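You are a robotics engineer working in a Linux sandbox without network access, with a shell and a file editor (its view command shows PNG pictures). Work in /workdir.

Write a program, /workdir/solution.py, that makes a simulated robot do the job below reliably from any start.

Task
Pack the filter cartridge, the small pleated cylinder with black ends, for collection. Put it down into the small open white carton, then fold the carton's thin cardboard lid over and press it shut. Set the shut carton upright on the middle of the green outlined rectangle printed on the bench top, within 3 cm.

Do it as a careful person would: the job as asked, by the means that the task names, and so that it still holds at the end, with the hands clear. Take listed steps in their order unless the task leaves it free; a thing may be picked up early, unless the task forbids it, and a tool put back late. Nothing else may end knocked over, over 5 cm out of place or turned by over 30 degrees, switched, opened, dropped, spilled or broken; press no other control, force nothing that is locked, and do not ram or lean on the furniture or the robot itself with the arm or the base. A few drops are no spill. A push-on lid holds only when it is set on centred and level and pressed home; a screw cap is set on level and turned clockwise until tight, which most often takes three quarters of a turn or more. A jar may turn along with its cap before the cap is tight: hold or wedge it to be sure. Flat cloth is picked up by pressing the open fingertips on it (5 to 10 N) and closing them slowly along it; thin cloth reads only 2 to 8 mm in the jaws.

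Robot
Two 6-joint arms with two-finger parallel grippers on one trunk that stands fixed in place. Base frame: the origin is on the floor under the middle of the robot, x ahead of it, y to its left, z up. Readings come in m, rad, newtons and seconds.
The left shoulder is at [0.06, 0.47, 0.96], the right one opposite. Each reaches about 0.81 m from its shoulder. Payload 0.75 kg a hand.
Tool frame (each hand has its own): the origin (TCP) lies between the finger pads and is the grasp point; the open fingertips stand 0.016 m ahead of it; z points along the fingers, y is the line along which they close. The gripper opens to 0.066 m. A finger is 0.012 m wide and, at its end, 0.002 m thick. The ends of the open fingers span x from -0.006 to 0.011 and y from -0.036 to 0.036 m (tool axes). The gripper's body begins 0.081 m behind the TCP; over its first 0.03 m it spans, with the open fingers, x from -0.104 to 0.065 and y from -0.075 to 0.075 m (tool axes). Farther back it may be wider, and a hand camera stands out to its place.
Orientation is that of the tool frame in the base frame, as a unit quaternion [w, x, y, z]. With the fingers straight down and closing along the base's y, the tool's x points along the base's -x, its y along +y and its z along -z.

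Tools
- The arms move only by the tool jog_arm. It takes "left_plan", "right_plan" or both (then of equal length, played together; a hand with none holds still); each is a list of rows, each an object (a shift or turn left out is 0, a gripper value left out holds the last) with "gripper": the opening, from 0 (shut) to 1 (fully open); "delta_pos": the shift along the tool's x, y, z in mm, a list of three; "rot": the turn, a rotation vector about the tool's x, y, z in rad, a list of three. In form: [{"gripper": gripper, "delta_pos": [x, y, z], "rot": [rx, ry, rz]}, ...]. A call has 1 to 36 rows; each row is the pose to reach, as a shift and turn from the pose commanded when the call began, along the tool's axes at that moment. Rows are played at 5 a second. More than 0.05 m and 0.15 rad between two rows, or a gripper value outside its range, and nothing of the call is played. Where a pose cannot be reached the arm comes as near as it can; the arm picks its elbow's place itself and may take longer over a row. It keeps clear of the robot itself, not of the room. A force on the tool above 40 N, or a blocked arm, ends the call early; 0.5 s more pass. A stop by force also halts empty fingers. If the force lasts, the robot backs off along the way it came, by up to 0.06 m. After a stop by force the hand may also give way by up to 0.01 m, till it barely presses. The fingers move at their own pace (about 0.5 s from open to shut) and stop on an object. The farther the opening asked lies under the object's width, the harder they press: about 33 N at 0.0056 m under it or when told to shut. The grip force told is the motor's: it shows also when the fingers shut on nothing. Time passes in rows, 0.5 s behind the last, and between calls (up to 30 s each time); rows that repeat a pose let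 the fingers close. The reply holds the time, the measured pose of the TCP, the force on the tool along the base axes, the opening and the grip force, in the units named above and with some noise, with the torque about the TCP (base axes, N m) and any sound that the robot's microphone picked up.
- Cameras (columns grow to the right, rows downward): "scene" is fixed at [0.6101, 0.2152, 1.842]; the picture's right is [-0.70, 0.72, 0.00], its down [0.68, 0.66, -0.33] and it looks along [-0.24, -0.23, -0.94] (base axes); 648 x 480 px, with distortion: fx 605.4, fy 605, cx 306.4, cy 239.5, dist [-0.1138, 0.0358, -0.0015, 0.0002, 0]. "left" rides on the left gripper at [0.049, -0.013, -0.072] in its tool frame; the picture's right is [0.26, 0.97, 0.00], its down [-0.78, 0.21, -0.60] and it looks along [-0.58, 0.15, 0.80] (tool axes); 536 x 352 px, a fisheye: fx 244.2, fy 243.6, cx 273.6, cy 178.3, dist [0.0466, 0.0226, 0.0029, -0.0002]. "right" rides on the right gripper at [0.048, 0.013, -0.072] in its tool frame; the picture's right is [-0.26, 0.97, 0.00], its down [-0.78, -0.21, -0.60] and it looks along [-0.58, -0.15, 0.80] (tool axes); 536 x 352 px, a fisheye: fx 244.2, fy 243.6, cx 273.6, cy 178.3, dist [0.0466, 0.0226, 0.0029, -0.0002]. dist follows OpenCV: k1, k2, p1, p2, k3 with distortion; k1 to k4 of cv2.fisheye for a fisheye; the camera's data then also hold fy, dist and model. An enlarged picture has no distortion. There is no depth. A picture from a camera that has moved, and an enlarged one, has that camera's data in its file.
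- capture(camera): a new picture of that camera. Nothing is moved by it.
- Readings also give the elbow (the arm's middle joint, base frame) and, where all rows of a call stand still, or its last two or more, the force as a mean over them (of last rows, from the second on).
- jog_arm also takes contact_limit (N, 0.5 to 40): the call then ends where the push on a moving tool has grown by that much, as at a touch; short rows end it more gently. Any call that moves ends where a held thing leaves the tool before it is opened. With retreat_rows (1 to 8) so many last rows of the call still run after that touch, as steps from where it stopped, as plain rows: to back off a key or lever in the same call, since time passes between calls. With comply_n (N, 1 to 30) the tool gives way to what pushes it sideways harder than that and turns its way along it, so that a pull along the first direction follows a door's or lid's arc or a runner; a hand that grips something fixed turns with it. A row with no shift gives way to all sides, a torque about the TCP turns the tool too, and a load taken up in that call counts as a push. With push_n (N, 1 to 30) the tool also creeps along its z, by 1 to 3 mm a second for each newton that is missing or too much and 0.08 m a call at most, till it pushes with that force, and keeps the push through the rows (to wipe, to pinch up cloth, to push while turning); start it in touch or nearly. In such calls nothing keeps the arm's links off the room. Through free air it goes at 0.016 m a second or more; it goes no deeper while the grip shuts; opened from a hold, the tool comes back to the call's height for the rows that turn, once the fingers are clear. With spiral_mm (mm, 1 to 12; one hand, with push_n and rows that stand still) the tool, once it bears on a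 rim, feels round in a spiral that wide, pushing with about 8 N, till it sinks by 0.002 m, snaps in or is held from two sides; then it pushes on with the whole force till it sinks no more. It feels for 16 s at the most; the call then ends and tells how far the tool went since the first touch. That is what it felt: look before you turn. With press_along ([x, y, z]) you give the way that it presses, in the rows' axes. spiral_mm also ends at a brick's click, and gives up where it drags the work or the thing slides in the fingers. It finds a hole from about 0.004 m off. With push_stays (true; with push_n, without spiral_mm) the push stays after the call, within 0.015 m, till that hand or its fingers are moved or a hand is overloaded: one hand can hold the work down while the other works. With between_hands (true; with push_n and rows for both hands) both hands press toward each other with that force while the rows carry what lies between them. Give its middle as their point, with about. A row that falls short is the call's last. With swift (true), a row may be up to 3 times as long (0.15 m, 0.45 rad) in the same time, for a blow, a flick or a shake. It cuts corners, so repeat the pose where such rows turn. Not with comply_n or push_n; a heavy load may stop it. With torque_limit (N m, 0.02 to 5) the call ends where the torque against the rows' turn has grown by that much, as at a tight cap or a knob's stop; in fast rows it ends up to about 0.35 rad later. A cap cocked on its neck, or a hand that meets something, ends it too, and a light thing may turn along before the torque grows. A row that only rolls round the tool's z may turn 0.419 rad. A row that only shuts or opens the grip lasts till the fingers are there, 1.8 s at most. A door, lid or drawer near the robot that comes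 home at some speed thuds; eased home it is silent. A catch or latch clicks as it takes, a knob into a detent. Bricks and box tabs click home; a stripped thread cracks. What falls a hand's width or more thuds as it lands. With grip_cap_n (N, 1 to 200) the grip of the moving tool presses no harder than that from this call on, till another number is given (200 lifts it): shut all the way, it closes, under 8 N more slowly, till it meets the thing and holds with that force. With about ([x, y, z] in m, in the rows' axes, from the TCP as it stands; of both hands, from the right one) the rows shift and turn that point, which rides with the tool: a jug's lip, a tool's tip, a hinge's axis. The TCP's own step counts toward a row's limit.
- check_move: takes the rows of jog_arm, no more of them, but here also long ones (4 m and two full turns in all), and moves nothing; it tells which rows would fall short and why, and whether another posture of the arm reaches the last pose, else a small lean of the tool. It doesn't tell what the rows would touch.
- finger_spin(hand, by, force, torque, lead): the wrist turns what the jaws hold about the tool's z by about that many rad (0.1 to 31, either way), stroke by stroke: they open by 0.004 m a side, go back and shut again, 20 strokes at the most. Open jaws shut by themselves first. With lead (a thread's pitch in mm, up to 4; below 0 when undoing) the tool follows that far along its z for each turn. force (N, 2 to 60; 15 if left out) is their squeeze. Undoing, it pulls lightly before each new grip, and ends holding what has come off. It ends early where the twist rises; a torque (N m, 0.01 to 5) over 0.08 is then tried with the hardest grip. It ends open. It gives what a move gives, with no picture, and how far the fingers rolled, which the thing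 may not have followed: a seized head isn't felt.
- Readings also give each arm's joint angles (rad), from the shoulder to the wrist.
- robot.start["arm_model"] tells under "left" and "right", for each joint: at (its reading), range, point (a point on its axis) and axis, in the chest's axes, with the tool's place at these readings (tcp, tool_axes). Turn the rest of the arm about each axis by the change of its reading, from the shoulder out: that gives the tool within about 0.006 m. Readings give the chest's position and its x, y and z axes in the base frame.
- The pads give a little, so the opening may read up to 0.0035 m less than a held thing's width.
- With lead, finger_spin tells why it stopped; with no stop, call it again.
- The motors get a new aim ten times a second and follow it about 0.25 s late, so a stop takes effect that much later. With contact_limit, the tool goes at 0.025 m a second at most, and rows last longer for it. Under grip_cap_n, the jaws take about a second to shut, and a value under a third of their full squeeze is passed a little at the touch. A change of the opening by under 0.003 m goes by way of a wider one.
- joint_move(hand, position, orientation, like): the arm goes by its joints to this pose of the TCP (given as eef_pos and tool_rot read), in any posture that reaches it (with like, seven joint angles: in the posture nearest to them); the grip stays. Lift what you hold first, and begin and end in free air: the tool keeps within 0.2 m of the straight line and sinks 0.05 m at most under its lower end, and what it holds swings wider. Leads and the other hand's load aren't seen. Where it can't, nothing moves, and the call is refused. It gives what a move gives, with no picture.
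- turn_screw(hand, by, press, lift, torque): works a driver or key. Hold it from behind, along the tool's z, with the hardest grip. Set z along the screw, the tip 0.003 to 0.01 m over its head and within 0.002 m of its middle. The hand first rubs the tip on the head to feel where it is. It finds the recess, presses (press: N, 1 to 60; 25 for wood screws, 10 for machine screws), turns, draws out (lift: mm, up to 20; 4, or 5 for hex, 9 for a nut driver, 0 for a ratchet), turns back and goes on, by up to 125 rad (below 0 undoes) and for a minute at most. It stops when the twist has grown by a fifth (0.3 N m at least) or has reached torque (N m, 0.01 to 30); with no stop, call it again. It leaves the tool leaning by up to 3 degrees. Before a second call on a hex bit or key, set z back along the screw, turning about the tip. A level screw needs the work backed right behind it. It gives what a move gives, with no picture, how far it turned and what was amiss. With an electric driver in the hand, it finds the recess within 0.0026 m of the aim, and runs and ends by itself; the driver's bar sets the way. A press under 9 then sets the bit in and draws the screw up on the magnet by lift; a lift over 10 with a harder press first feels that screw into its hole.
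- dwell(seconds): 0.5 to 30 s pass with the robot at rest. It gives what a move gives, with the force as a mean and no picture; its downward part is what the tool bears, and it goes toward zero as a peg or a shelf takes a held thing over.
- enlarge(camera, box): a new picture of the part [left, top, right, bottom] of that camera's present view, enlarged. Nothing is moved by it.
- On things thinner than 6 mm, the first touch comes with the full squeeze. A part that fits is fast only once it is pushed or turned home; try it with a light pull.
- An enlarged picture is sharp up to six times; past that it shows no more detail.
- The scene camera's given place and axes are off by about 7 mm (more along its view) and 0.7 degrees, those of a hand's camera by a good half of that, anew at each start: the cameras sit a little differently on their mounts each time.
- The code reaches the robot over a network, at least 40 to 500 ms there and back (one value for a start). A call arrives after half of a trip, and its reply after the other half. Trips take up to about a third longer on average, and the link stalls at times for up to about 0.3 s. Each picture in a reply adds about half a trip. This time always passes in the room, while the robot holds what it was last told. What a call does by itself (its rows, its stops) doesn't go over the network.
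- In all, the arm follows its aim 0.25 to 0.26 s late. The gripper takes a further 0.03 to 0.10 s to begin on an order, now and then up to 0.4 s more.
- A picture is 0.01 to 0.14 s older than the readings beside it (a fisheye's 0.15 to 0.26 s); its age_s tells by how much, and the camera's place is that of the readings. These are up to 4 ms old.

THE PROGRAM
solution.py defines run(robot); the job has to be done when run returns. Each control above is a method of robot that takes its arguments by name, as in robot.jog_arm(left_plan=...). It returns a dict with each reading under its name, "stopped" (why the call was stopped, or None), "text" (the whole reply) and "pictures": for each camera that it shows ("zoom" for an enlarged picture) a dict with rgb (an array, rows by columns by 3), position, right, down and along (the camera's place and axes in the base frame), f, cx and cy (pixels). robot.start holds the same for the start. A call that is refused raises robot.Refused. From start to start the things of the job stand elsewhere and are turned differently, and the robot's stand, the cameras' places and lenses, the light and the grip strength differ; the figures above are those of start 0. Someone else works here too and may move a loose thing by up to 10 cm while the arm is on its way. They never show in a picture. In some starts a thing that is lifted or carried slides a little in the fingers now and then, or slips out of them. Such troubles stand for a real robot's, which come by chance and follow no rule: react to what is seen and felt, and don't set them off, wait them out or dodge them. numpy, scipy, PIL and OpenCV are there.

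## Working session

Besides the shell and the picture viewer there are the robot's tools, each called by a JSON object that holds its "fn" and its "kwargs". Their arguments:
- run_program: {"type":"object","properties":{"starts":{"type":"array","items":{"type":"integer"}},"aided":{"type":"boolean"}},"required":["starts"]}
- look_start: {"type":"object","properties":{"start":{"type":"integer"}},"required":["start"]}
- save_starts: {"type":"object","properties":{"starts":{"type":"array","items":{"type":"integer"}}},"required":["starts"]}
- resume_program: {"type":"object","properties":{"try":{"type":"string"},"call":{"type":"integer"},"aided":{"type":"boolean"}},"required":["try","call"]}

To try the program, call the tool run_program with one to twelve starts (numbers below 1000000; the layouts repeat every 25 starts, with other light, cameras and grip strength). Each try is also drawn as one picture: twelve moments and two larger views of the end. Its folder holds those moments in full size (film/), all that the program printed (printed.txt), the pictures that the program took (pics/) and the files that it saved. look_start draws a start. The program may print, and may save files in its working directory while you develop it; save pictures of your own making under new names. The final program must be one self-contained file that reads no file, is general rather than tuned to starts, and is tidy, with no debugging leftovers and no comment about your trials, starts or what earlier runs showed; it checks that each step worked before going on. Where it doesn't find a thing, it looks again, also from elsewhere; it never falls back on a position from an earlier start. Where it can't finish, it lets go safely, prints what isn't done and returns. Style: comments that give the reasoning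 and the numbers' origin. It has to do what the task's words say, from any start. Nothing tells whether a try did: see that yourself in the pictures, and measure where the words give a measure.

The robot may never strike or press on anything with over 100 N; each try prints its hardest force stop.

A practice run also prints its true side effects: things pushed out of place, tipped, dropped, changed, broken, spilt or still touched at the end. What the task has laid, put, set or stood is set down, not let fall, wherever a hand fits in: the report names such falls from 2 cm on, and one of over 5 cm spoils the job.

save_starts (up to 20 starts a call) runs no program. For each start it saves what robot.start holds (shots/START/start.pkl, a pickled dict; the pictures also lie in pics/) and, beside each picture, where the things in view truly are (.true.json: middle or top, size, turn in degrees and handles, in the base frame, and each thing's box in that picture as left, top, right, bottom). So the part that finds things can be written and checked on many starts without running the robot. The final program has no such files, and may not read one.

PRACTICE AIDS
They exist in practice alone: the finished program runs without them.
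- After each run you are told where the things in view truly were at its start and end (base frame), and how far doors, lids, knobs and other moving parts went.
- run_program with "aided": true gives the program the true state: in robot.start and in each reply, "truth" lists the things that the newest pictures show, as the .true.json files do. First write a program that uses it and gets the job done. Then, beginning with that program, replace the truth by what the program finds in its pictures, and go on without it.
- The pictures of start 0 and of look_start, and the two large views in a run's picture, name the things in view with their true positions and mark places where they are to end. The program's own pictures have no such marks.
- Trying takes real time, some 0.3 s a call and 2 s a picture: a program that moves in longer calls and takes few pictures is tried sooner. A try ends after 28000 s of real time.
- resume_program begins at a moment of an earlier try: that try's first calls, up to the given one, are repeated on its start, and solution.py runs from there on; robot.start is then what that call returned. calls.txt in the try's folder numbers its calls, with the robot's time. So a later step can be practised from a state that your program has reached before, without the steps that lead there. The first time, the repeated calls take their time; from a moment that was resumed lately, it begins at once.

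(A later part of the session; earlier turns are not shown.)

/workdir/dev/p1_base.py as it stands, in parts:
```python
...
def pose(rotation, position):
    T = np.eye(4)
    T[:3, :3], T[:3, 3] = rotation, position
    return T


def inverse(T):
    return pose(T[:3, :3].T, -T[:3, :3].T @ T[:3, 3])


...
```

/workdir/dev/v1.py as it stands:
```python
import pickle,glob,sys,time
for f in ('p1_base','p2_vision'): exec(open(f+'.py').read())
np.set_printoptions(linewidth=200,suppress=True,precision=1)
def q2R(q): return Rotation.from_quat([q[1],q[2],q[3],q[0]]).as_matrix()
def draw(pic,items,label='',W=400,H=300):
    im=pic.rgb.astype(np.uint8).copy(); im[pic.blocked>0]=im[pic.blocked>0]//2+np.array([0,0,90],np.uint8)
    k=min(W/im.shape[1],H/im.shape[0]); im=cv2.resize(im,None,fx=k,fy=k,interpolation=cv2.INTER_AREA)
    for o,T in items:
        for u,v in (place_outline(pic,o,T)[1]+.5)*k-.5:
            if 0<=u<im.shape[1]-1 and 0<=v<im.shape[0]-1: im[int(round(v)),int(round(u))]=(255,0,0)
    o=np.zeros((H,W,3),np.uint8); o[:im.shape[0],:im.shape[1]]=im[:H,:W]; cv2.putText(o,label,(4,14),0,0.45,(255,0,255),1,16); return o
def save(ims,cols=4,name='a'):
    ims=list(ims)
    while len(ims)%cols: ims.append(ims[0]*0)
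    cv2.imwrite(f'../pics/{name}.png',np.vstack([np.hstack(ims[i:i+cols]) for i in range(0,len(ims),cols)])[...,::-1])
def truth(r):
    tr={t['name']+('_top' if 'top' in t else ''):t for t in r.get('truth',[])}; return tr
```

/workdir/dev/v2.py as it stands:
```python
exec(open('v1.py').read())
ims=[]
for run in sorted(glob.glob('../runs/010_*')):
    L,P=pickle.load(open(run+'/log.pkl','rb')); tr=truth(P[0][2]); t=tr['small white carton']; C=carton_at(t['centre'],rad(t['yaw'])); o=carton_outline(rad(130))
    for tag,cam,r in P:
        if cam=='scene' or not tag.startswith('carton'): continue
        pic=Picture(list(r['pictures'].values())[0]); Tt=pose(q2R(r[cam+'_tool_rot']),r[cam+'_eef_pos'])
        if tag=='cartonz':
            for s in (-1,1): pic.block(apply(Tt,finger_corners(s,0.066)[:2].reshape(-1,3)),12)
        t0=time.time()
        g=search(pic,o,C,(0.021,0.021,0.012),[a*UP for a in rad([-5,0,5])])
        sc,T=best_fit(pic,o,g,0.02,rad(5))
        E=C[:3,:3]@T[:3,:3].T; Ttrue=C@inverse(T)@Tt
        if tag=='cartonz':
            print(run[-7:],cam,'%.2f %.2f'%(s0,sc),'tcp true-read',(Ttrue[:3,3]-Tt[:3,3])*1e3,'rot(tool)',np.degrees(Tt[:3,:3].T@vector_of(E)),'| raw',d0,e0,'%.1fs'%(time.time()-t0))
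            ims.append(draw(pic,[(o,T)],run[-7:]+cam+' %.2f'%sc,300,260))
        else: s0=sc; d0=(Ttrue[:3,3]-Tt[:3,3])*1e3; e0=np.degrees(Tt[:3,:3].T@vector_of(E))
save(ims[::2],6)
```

View /workdir/pics/a.png

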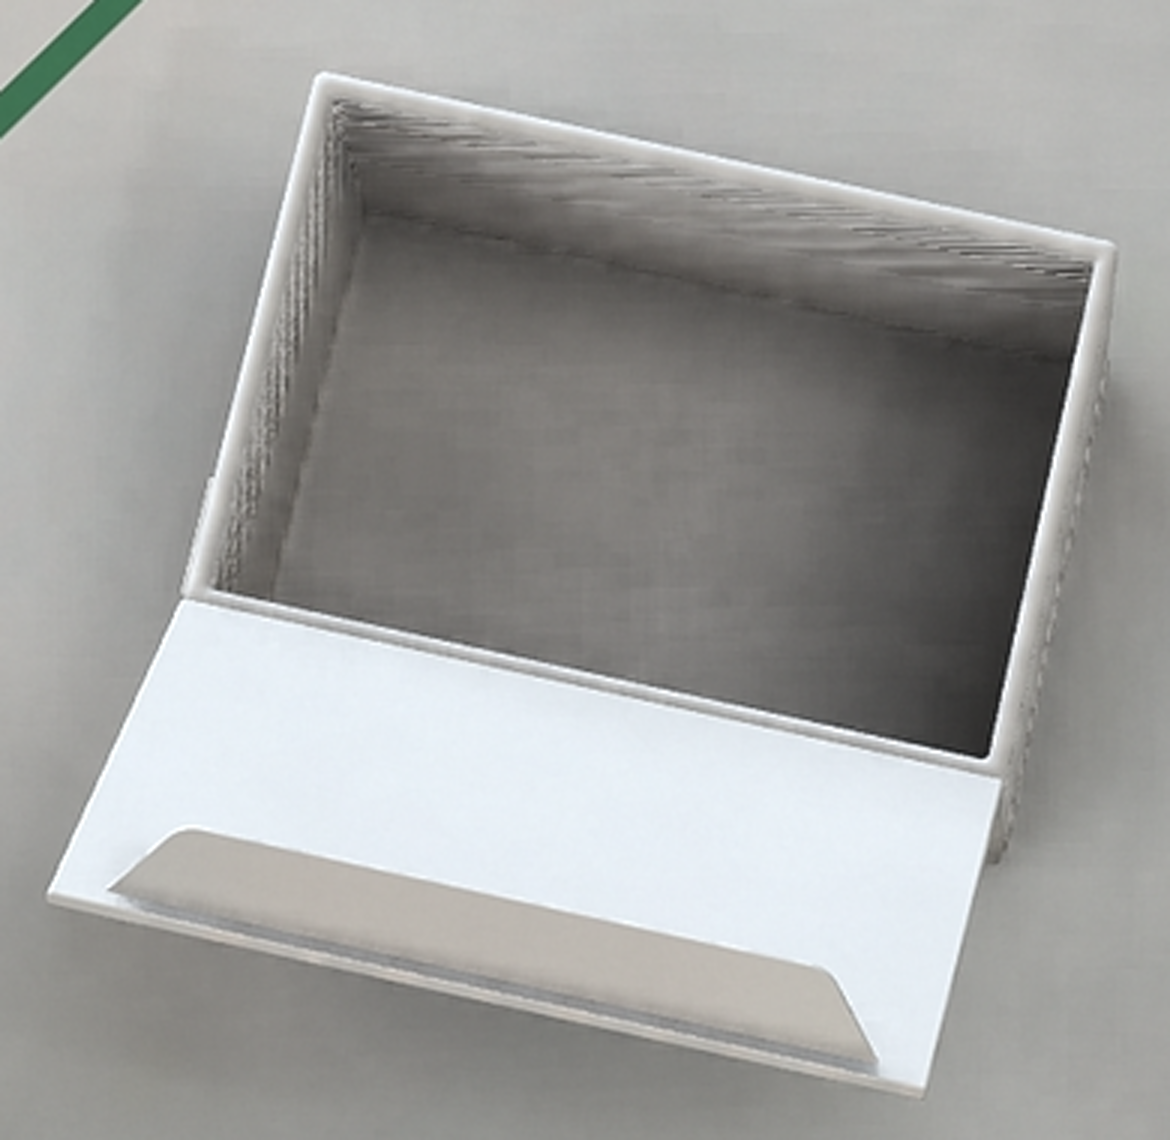

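```bash
cd /workdir/dev; cat >> v1.py <<'E'
def mount(cam):
    M=[]
    for s in range(40):
        d=pickle.load(open(f'../shots/{s}/start.pkl','rb')); p=d['pictures'][cam]
        Tt=pose(q2R(d[cam+'_tool_rot']),d[cam+'_eef_pos']); M.append(inverse(Tt)@pose(np.array([p['right'],p['down'],p['along']]).T,p['position']))
    m=np.mean(M,0); u,_,v=np.linalg.svd(m[:3,:3]); return pose(u@v,m[:3,3])
MOUNT={c:mount(c) for c in HANDS}
E
sed -i "s/; Tt=pose(q2R(r\[cam+'_tool_rot'\]),r\[cam+'_eef_pos'\])/\n        if tag=='carton': Tt=pose(pic.axes,pic.eye)@inverse(MOUNT[cam])/" v2.py; python v2.py
```

```text
_start1 left 0.50 0.57 tcp true-read [-0.9 -5.4  4.5] rot(tool) [-3.5 -2.7  0.4] | raw [-0.8 -1.4  5.3] [-4.4 -3.3 -0.3] 0.1s
_start1 left 0.51 0.55 tcp true-read [-3.2 -5.9  5. ] rot(tool) [-2.4 -2.8  1.5] | raw [-5.6 -4.6  5.9] [-3.2 -2.4  1.6] 0.1s
_start1 left 0.58 0.58 tcp true-read [-6.3 -8.4  8.9] rot(tool) [-0.8 -3.2  1.5] | raw [-7.5 -7.4  9.1] [-0.9 -3.7  1.8] 0.1s
_start1 right 0.58 0.61 tcp true-read [ 3.1 -6.4  4. ] rot(tool) [-1.8  1.6  0.1] | raw [ 2.2 -7.7  1.1] [-1.4  0.9 -0.2] 0.1s
_start1 right 0.62 0.64 tcp true-read [ 4.7 -5.9  1.5] rot(tool) [-1.8  1.8  0.5] | raw [ 3.2 -7.6  0.2] [-1.8  1.2  0.4] 0.1s
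_start1 right 0.50 0.61 tcp true-read [ 4.5 -5.   3.3] rot(tool) [-3.1  0.8  0.8] | raw [ 4.8 -5.9  4.4] [-4.2  1.3  0.3] 0.1s
start14 left 0.56 0.57 tcp true-read [-3.5 -8.8  5.8] rot(tool) [-0.6 -1.7  1.5] | raw [-1.8 -5.2 11.3] [ 0.3 -1.   1.9] 0.1s
start14 left 0.50 0.60 tcp true-read [-4.3 -8.6  9.1] rot(tool) [-0.5 -1.7  1.7] | raw [-4.1 -7.1  9.7] [-0.4 -1.4  1.6] 0.1s
start14 left 0.64 0.61 tcp true-read [ -3.9 -10.4   9.5] rot(tool) [-0.  -1.1  2. ] | raw [-3.7 -9.7  8.8] [-0.3 -1.4  1.7] 0.1s
start14 right 0.51 0.55 tcp true-read [ 7.3  3.7 -1.2] rot(tool) [ 2.4  0.4 -2.4] | raw [ 6.9  3.  -0.1] [ 3.   0.5 -2.2] 0.1s
start14 right 0.54 0.57 tcp true-read [ 6.4  4.9 -0.3] rot(tool) [ 2.   0.4 -3.6] | raw [6.2 4.9 0.6] [ 2.1  0.9 -3.5] 0.1s
start14 right 0.55 0.64 tcp true-read [ 2.9  6.4 -3. ] rot(tool) [ 1.6  1.6 -3.2] | raw [ 1.8  5.7 -3.3] [ 2.3  1.2 -3.1] 0.1s
_start2 left 0.47 0.56 tcp true-read [-4.4  5.9 12.2] rot(tool) [ 1.6 -1.6 -1.5] | raw [-7.2  6.3 12.8] [ 1.  -2.  -1.7] 0.1s
_start2 left 0.52 0.60 tcp true-read [ 0.6  8.9 11.5] rot(tool) [-0.  -2.5 -1.9] | raw [-1.3  9.7 10.4] [-0.8 -3.3 -2.1] 0.1s
_start2 left 0.48 0.53 tcp true-read [-4.6  8.2 11.5] rot(tool) [ 1.2 -1.6 -2.2] | raw [-7.9  6.9 11.6] [-0.1 -1.9 -2.7] 0.1s
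_start2 right 0.57 0.69 tcp true-read [ 7.6  1.9 -1.8] rot(tool) [ 2.1  1.2 -1.9] | raw [ 7.4 -1.6 -3.7] [ 1.   0.1 -2.2] 0.1s
_start2 right 0.61 0.67 tcp true-read [ 7.9  2.8 -1.3] rot(tool) [ 1.6  1.3 -3. ] | raw [ 6.9  1.7 -1.6] [ 1.4  0.5 -3. ] 0.1s
_start2 right 0.53 0.67 tcp true-read [ 5.2  4.8 -3.5] rot(tool) [ 1.   2.1 -2.5] | raw [ 4.5  4.6 -3.8] [ 1.2  1.8 -2.4] 0.1s
start20 left 0.56 0.65 tcp true-read [ 1.2 -2.7  2.7] rot(tool) [-0.   0.6  1. ] | raw [-0.9 -0.9  1.6] [-0.4  0.3  0.5] 0.1s
start20 left 0.58 0.65 tcp true-read [-2.6 -3.4  1.6] rot(tool) [0.1 1.4 1.2] | raw [-3.7 -2.2 -1. ] [-0.6 -0.2  1. ] 0.1s
start20 left 0.55 0.64 tcp true-read [ 1.3 -2.1  2.6] rot(tool) [1.3 0.5 1.3] | raw [-0.7 -2.5  2.7] [0.8 0.4 0.7] 0.1s
start20 right 0.58 0.67 tcp true-read [-8.7 -8.   6.4] rot(tool) [-0.2 -0.4 -1.2] | raw [-9.5 -6.   6.6] [ 0.6 -0.  -1.2] 0.1s
start20 right 0.53 0.64 tcp true-read [-11.5  -4.    4.9] rot(tool) [-0.6 -0.2 -1.1] | raw [-11.5  -2.4   4.4] [-0.4 -0.1 -1.5] 0.1s
start20 right 0.54 0.64 tcp true-read [-8.4 -7.9  4.3] rot(tool) [-0.6 -0.2 -1.2] | raw [-9.4 -7.2  4.4] [ 0.2 -0.1 -1.5] 0.1s
start24 left 0.53 0.61 tcp true-read [-1.   1.4  2.6] rot(tool) [-2.8  0.4  1. ] | raw [-3.7  5.3  3.3] [-3.5 -0.5  3. ] 0.1s
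start24 left 0.51 0.63 tcp true-read [-1.6  0.6  0.7] rot(tool) [-2.7  0.5  2.1] | raw [-0.6  5.   3.2] [-1.  -0.1  2.3] 0.1s
start24 left 0.53 0.61 tcp true-read [-3.3 -1.3  2. ] rot(tool) [-1.9 -1.6  1.8] | raw [-3.5  1.3  3.1] [-1.  -2.   2.1] 0.1s
start24 right 0.50 0.55 tcp true-read [0.5 3.3 3.4] rot(tool) [ 2.2 -1.5 -1.2] | raw [1.  0.9 9.9] [ 0.4 -0.4 -0.6] 0.1s
start24 right 0.56 0.59 tcp true-read [-0.4  4.   4.1] rot(tool) [ 1.9 -1.6 -1.9] | raw [-0.4  3.8  3.5] [ 1.7 -1.7 -2.2] 0.1s
start24 right 0.65 0.62 tcp true-read [0.3 4.2 1.9] rot(tool) [ 2.  -0.3 -1.7] | raw [0.6 4.1 2.2] [ 1.5 -0.4 -1.5] 0.1s
_start4 left 0.56 0.58 tcp true-read [-0.3 -3.9  0.9] rot(tool) [-0.8 -1.3  1.2] | raw [-2.7 -2.3 -1.7] [-1.3 -2.5  1.3] 0.1s
_start4 left 0.50 0.59 tcp true-read [-1.1 -3.9  1.8] rot(tool) [-0.7 -1.3  1.3] | raw [-2.  -3.1  1. ] [-1.1 -1.7  1.7] 0.1s
_start4 left 0.51 0.64 tcp true-read [-1.4 -2.7  1.8] rot(tool) [ 1.  -1.9  1.5] | raw [-2.  -1.6  1.3] [ 1.2 -2.4  1.6] 0.1s
_start4 right 0.51 0.55 tcp true-read [-3.6 -7.1  1.9] rot(tool) [-3.5  1.  -2. ] | raw [-6.6 -7.1  0.7] [-2.4  0.9 -2. ] 0.1s
_start4 right 0.53 0.60 tcp true-read [-0.9 -6.   1.1] rot(tool) [-3.4  1.4 -0.7] | raw [-3.5 -6.1 -1. ] [-2.4  0.6 -1.1] 0.1s
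_start4 right 0.50 0.66 tcp true-read [-0.3 -5.9  2.8] rot(tool) [-3.5 -1.2 -1.1] | raw [ 0.  -6.1  8.8] [-4.6  0.8 -0.2] 0.1s
_start6 left 0.61 0.51 tcp true-read [-0.1  8.9 -6. ] rot(tool) [ 3.8  1.  -1.8] | raw [-1.4  7.9 -5.8] [ 2.6  0.9 -2.7] 0.1s
_start6 left 0.57 0.55 tcp true-read [ 1.9  2.9 -6.2] rot(tool) [ 2.1  2.2 -3.4] | raw [ 0.2  5.4 -6.5] [ 2.2  1.4 -3.5] 0.1s
_start6 left 0.55 0.57 tcp true-read [  2.    6.8 -10. ] rot(tool) [ 0.8  2.5 -3.1] | raw [ 1.3  7.6 -9.3] [ 0.7  2.3 -3.3] 0.1s
_start6 right 0.64 0.59 tcp true-read [ 6.4  2.7 -1.4] rot(tool) [-2.   0.9  4.1] | raw [ 7.3  1.  -2.6] [-1.9  0.6  3.5] 0.1s
_start6 right 0.63 0.57 tcp true-read [5.9 5.3 2.3] rot(tool) [-1.9 -0.6  4.1] | raw [5.3 4.5 1.6] [-1.7 -0.6  3.9] 0.1s
_start9 left 0.61 0.63 tcp true-read [ 4.9 -5.  -1.1] rot(tool) [-1.8 -0.6  3.8] | raw [ 3.6 -4.6  0.6] [-2.5 -0.4  3.9] 0.1s
_start9 left 0.60 0.66 tcp true-read [ 0.2 -6.4 -3.6] rot(tool) [-0.9  1.4  4.5] | raw [ 0.9 -4.8 -3.4] [-1.   1.   4.4] 0.1s
_start9 left 0.63 0.68 tcp true-read [ 3.7 -7.8  0.1] rot(tool) [-0.7  0.3  4.5] | raw [ 3.1 -7.2  0.2] [-0.8 -0.2  4.6] 0.1s
_start9 right 0.60 0.61 tcp true-read [ 2.6 -2.4 -2.1] rot(tool) [ 1.8  0.8 -2.2] | raw [ 3.7 -4.4 -1.1] [ 0.9  0.7 -2.2] 0.1s
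_start9 right 0.59 0.62 tcp true-read [ 2.4 -2.  -3.2] rot(tool) [ 1.6  0.8 -2.8] | raw [ 2.6 -2.6 -2.5] [ 1.4  0.7 -2.6] 0.1s
_start9 right 0.56 0.67 tcp true-read [ 1.9 -1.9 -2.8] rot(tool) [ 1.   1.4 -2.7] | raw [ 1.6 -2.3 -2.6] [ 1.   1.2 -2.3] 0.1s
```

View /workdir/pics/a.png

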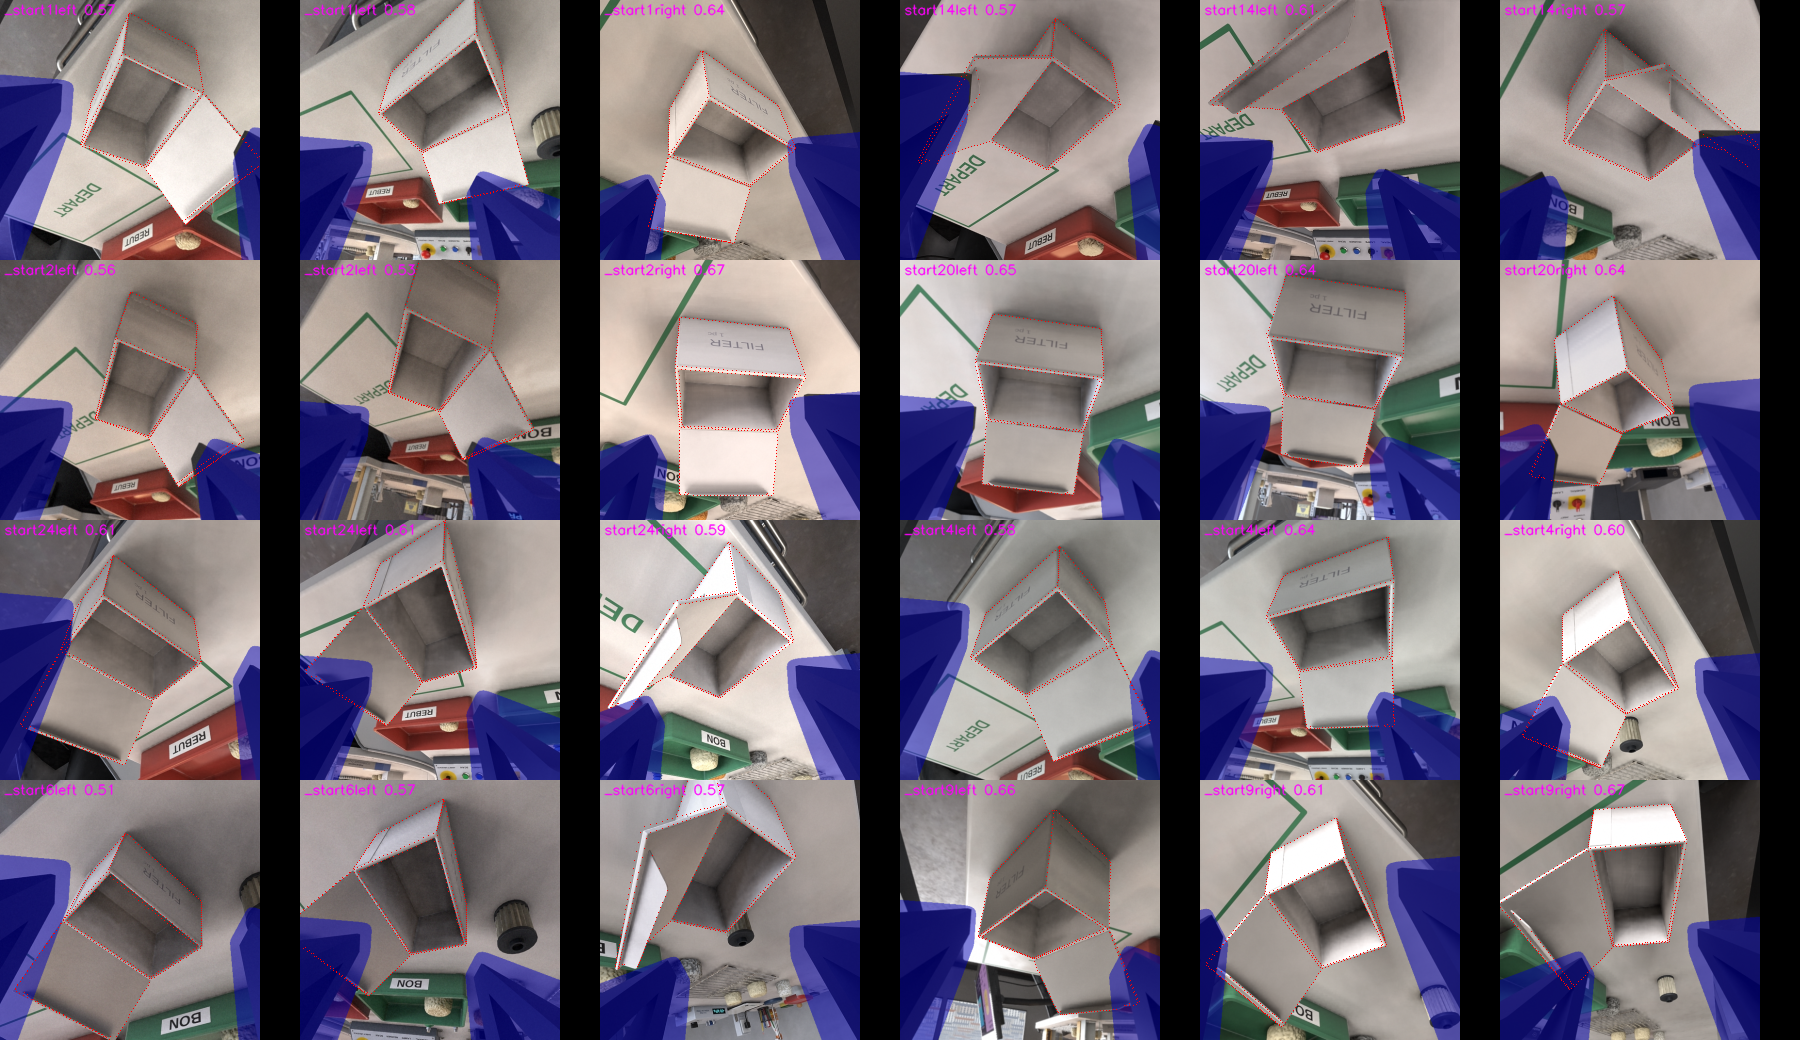

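```bash
cd /workdir/dev; ls -la; cat p1_base.py
```

```text
total 104
drwxr-xr-x 2 agent agent  4096 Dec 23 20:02 .
drwxr-xr-x 7 agent agent  4096 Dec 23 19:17 ..
-rw-r--r-- 1 agent agent  3539 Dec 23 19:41 arm0.py
-rw-r--r-- 1 agent agent  1572 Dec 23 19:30 cam0.py
-rw-r--r-- 1 agent agent  1704 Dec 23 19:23 e2.py
-rw-r--r-- 1 agent agent  1464 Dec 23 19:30 e3.py
-rw-r--r-- 1 agent agent  2068 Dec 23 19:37 e4.py
-rw-r--r-- 1 agent agent  1475 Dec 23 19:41 e5.py
-rw-r--r-- 1 agent agent  2895 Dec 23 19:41 e5x.py
-rw-r--r-- 1 agent agent  2822 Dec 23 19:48 e6.py
-rw-r--r-- 1 agent agent  1814 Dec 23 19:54 e7.py
-rw-r--r-- 1 agent agent  1628 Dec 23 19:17 kin0.py
-rw-r--r-- 1 agent agent   775 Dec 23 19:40 mont.py
-rw-r--r-- 1 agent agent  7870 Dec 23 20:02 p1_base.py
-rw-r--r-- 1 agent agent 11728 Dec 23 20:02 p2_vision.py
-rwxr-xr-x 1 agent agent   162 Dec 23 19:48 pr.sh
-rw-r--r-- 1 agent agent   763 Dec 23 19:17 t1.py
-rw-r--r-- 1 agent agent   704 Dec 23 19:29 t2.py
-rw-r--r-- 1 agent agent   500 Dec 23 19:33 t3.py
-rw-r--r-- 1 agent agent   861 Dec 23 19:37 t4.py
-rw-r--r-- 1 agent agent  1208 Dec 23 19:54 t5.py
-rw-r--r-- 1 agent agent  1495 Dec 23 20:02 v1.py
-rw-r--r-- 1 agent agent  1168 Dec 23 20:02 v2.py
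"""Pack the filter cartridge, shut the carton and set it on the green rectangle.

The program works in rounds.  Each round parks the hands, finds carton and
cartridge in the scene camera and does the next step that is still missing, so a
thing that was moved or has slipped is simply met again in the next round:

  1. draw the open carton, by one wall, to a spot that both arms can reach;
  2. stand the cartridge in it;
  3. clamp the carton with the right hand (its crease is stiffer than its hold
     on the bench), fold the lid over and press it shut with the left;
  4. set it down on the middle of the rectangle.

The scene camera is off by a centimetre or two and the arm readings by some
degrees, so every grasp is aimed with the hand's own camera.  Lengths are in
metres; poses are 4x4 matrices in the base frame.
"""
import cv2
import numpy as np
from scipy.spatial.transform import Rotation

# ------------------------------------------------------------------ the things
# Sizes were measured on the parts themselves.
BENCH_Z = 0.93
MARK_SIZE = (0.22, 0.17)
# Carton frame: origin under its middle, x along it, y toward the hinge.
BOX_X, BOX_Y, BOX_H = 0.045, 0.030, 0.061       # half length, half width, height
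WALL, FLOOR = 0.0022, 0.004
LID_LEN, TAB_AT, TAB_DEEP = 0.060, 0.0575, 0.0105
# Cartridge frame: origin in the middle of its body, z toward the spigot.
CART_R, CART_HALF, CAP = 0.018, 0.0225, 0.004
SPIGOT_R, SPIGOT_H = 0.007, 0.006

# ------------------------------------------------------------------- the robot
HANDS = ("left", "right")
MAX_OPENING = 0.066
TIP = 0.016                                     # fingertips ahead of the TCP
# Link vectors, from robot.start["arm_model"]; the left arm mirrors the right.
SHOULDER = {"left": np.array([0.06, 0.47, 0.96]), "right": np.array([0.06, -0.47, 0.96])}
MIRROR = {"left": np.array([-1.0, 1, 1, -1, 1, -1]), "right": np.ones(6)}
UPPER_ARM, FOREARM, WRIST_TO_TCP = np.array([0.05955, 0.0, 0.3]), 0.3, 0.1998
JOINT_LOW = np.array([-3.054, -1.815, 0.035, -3.054, -1.833, -3.054])
JOINT_HIGH = np.array([3.054, 1.222, 3.107, 3.054, 2.199, 3.054])

UP = np.array([0.0, 0.0, 1.0])
rad = np.radians


class Retry(Exception):
    """A step did not work out; the next round looks again and goes on from there."""


# -------------------------------------------------------------------- geometry
def rot_x(a):
    c, s = np.cos(a), np.sin(a)
    return np.array([[1, 0, 0], [0, c, -s], [0, s, c]])


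def rot_y(a):
    c, s = np.cos(a), np.sin(a)
    return np.array([[c, 0, s], [0, 1, 0], [-s, 0, c]])


def rot_z(a):
    c, s = np.cos(a), np.sin(a)
    return np.array([[c, -s, 0], [s, c, 0], [0, 0, 1]])


def rot_of(vector):
    return cv2.Rodrigues(np.asarray(vector, float))[0]


def vector_of(rotation):
    return Rotation.from_matrix(rotation).as_rotvec()


def pose(rotation, position):
    T = np.eye(4)
    T[:3, :3], T[:3, 3] = rotation, position
    return T


def inverse(T):
    return pose(T[:3, :3].T, -T[:3, :3].T @ T[:3, 3])


def apply(T, points):
    return np.asarray(points) @ T[:3, :3].T + T[:3, 3]


def shifted(T, shift):
    return pose(T[:3, :3], T[:3, 3] + shift)


def blend(A, B, share):
    turn = share * vector_of(A[:3, :3].T @ B[:3, :3])
    return pose(A[:3, :3] @ rot_of(turn), A[:3, 3] + share * (B[:3, 3] - A[:3, 3]))


def gap(A, B):
    """Distance and angle between two poses."""
    cosine = (np.trace(A[:3, :3].T @ B[:3, :3]) - 1) / 2
    return np.linalg.norm(A[:3, 3] - B[:3, 3]), np.arccos(np.clip(cosine, -1, 1))


def wrap(angle):
    return (angle + np.pi) % (2 * np.pi) - np.pi


def bearing(vector):
    return np.arctan2(vector[1], vector[0])


def unit(vector):
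    return vector / (np.linalg.norm(vector, axis=-1, keepdims=True) + 1e-12)


def lean(T):
    """Angle between a thing's own z and the vertical."""
    return np.arccos(np.clip(T[2, 2], -1, 1))


def carton_at(xy, yaw):
    return pose(rot_z(yaw), [xy[0], xy[1], BENCH_Z])


def standing_at(xy, floor=BENCH_Z):
    return pose(np.eye(3), [xy[0], xy[1], floor + CART_HALF])


def lying_at(xy, spigot_bearing, floor=BENCH_Z):
    return pose(rot_z(spigot_bearing) @ rot_y(np.pi / 2), [xy[0], xy[1], floor + CART_R])


def tool_axes(heading, tilt):
    """Fingers down, then tilted to point toward heading; the camera trails behind."""
    return rot_z(heading) @ rot_y(np.pi - tilt)


def tips_at(axes, point):
    """The tool pose that has the middle of the fingertips at this point."""
    return pose(axes, np.asarray(point) - TIP * axes[:, 2])


# ---------------------------------------------------------------------- shapes
def lid_frame(angle):
    """Lid in the carton frame: origin on the hinge, -y to the free edge, z outward."""
    return pose(rot_x(-angle), [0, BOX_Y + 0.0005, BOX_H + 0.001])


def carton_boxes(lid):
    """Floor, walls, lid and tab as (pose in the carton frame, half sizes)."""
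    level, w, h = np.eye(3), WALL / 2, BOX_H / 2
    boxes = [(pose(level, [0, 0, FLOOR / 2]), (BOX_X, BOX_Y, FLOOR / 2))]
    for side in (-1, 1):
        boxes.append((pose(level, [side * (BOX_X - w), 0, h]), (w, BOX_Y, h)))
        boxes.append((pose(level, [0, side * (BOX_Y - w), h]), (BOX_X, w, h)))
    if lid is not None:
        hinge = lid_frame(lid)
        boxes.append((hinge @ pose(level, [0, -LID_LEN / 2, 0]), (BOX_X, LID_LEN / 2, 0.001)))
        boxes.append((hinge @ pose(level, [0, -TAB_AT, -TAB_DEEP / 2]), (0.036, 0.0007, TAB_DEEP / 2)))
    return boxes


def finger_corners(side, opening):
    """Corners of one finger in the tool frame: a wedge, 12 x 2 mm at its end, that
    grows to 50 x 21 mm over 55 mm and meets the gripper's body 81 mm behind the TCP."""
    sections = ((TIP, -0.004, 0.009, 0.002), (-0.039, -0.024, 0.028, 0.021),
                (-0.056, -0.029, 0.031, 0.021), (-0.081, -0.02, 0.022, 0.021))
    return np.array([[[x, side * (opening / 2 + y), z] for x in (x0, x1) for y in (0, thick)]
                     for z, x0, x1, thick in sections])


def box_corners(low, high):
    return np.array([[x, y, z] for x in (low[0], high[0]) for y in (low[1], high[1])
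                     for z in (low[2], high[2])])


# The rest of the hand, as boxes in the tool frame: finger rail, wrist, the bracket
# that stands out along -x and the hand camera on its stalk along +x.
HAND_BOXES = (((-0.025, -0.075, -0.111), (0.025, 0.075, -0.081)),
              ((-0.035, -0.035, -0.22), (0.035, 0.035, -0.111)),
              ((-0.104, -0.028, -0.14), (-0.035, 0.028, -0.085)),
              ((0.03, -0.026, -0.1), (0.067, 0.026, -0.068)))


# ------------------------------------------------------------------ kinematics
def forward(hand, q):
    waist = rot_z(q[0])
    forearm = waist @ rot_y(q[1] + q[2])
    axes = forearm @ rot_z(q[3]) @ rot_y(q[4]) @ rot_z(q[5])
    return pose(axes, SHOULDER[hand] + waist @ rot_y(q[1]) @ UPPER_ARM
                + FOREARM * forearm[:, 2] + WRIST_TO_TCP * axes[:, 2])


def wrist_of(hand, T):
    return T[:3, 3] - WRIST_TO_TCP * T[:3, 2] - SHOULDER[hand]


def joints_for(hand, T):
    """Joint angles with the elbow up and the wrist bent forward, or None out of reach."""
    wrist, upper = wrist_of(hand, T), np.linalg.norm(UPPER_ARM)
    span = np.linalg.norm(wrist)
    if not 0.1 < span < upper + FOREARM - 1e-4:
        return None
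    waist, crook = bearing(wrist), np.arctan2(UPPER_ARM[0], UPPER_ARM[2])
    rise = np.arctan2(np.hypot(wrist[0], wrist[1]), wrist[2]) \
        - np.arccos((upper ** 2 + span ** 2 - FOREARM ** 2) / (2 * upper * span))
    bend = np.arccos((span ** 2 - upper ** 2 - FOREARM ** 2) / (2 * upper * FOREARM))
    rest = (rot_z(waist) @ rot_y(rise + bend)).T @ T[:3, :3]
    return np.array([waist, rise - crook, bend + crook, np.arctan2(rest[1, 2], rest[0, 2]),
                     np.arccos(np.clip(rest[2, 2], -1, 1)), np.arctan2(rest[2, 1], -rest[2, 0])])
```

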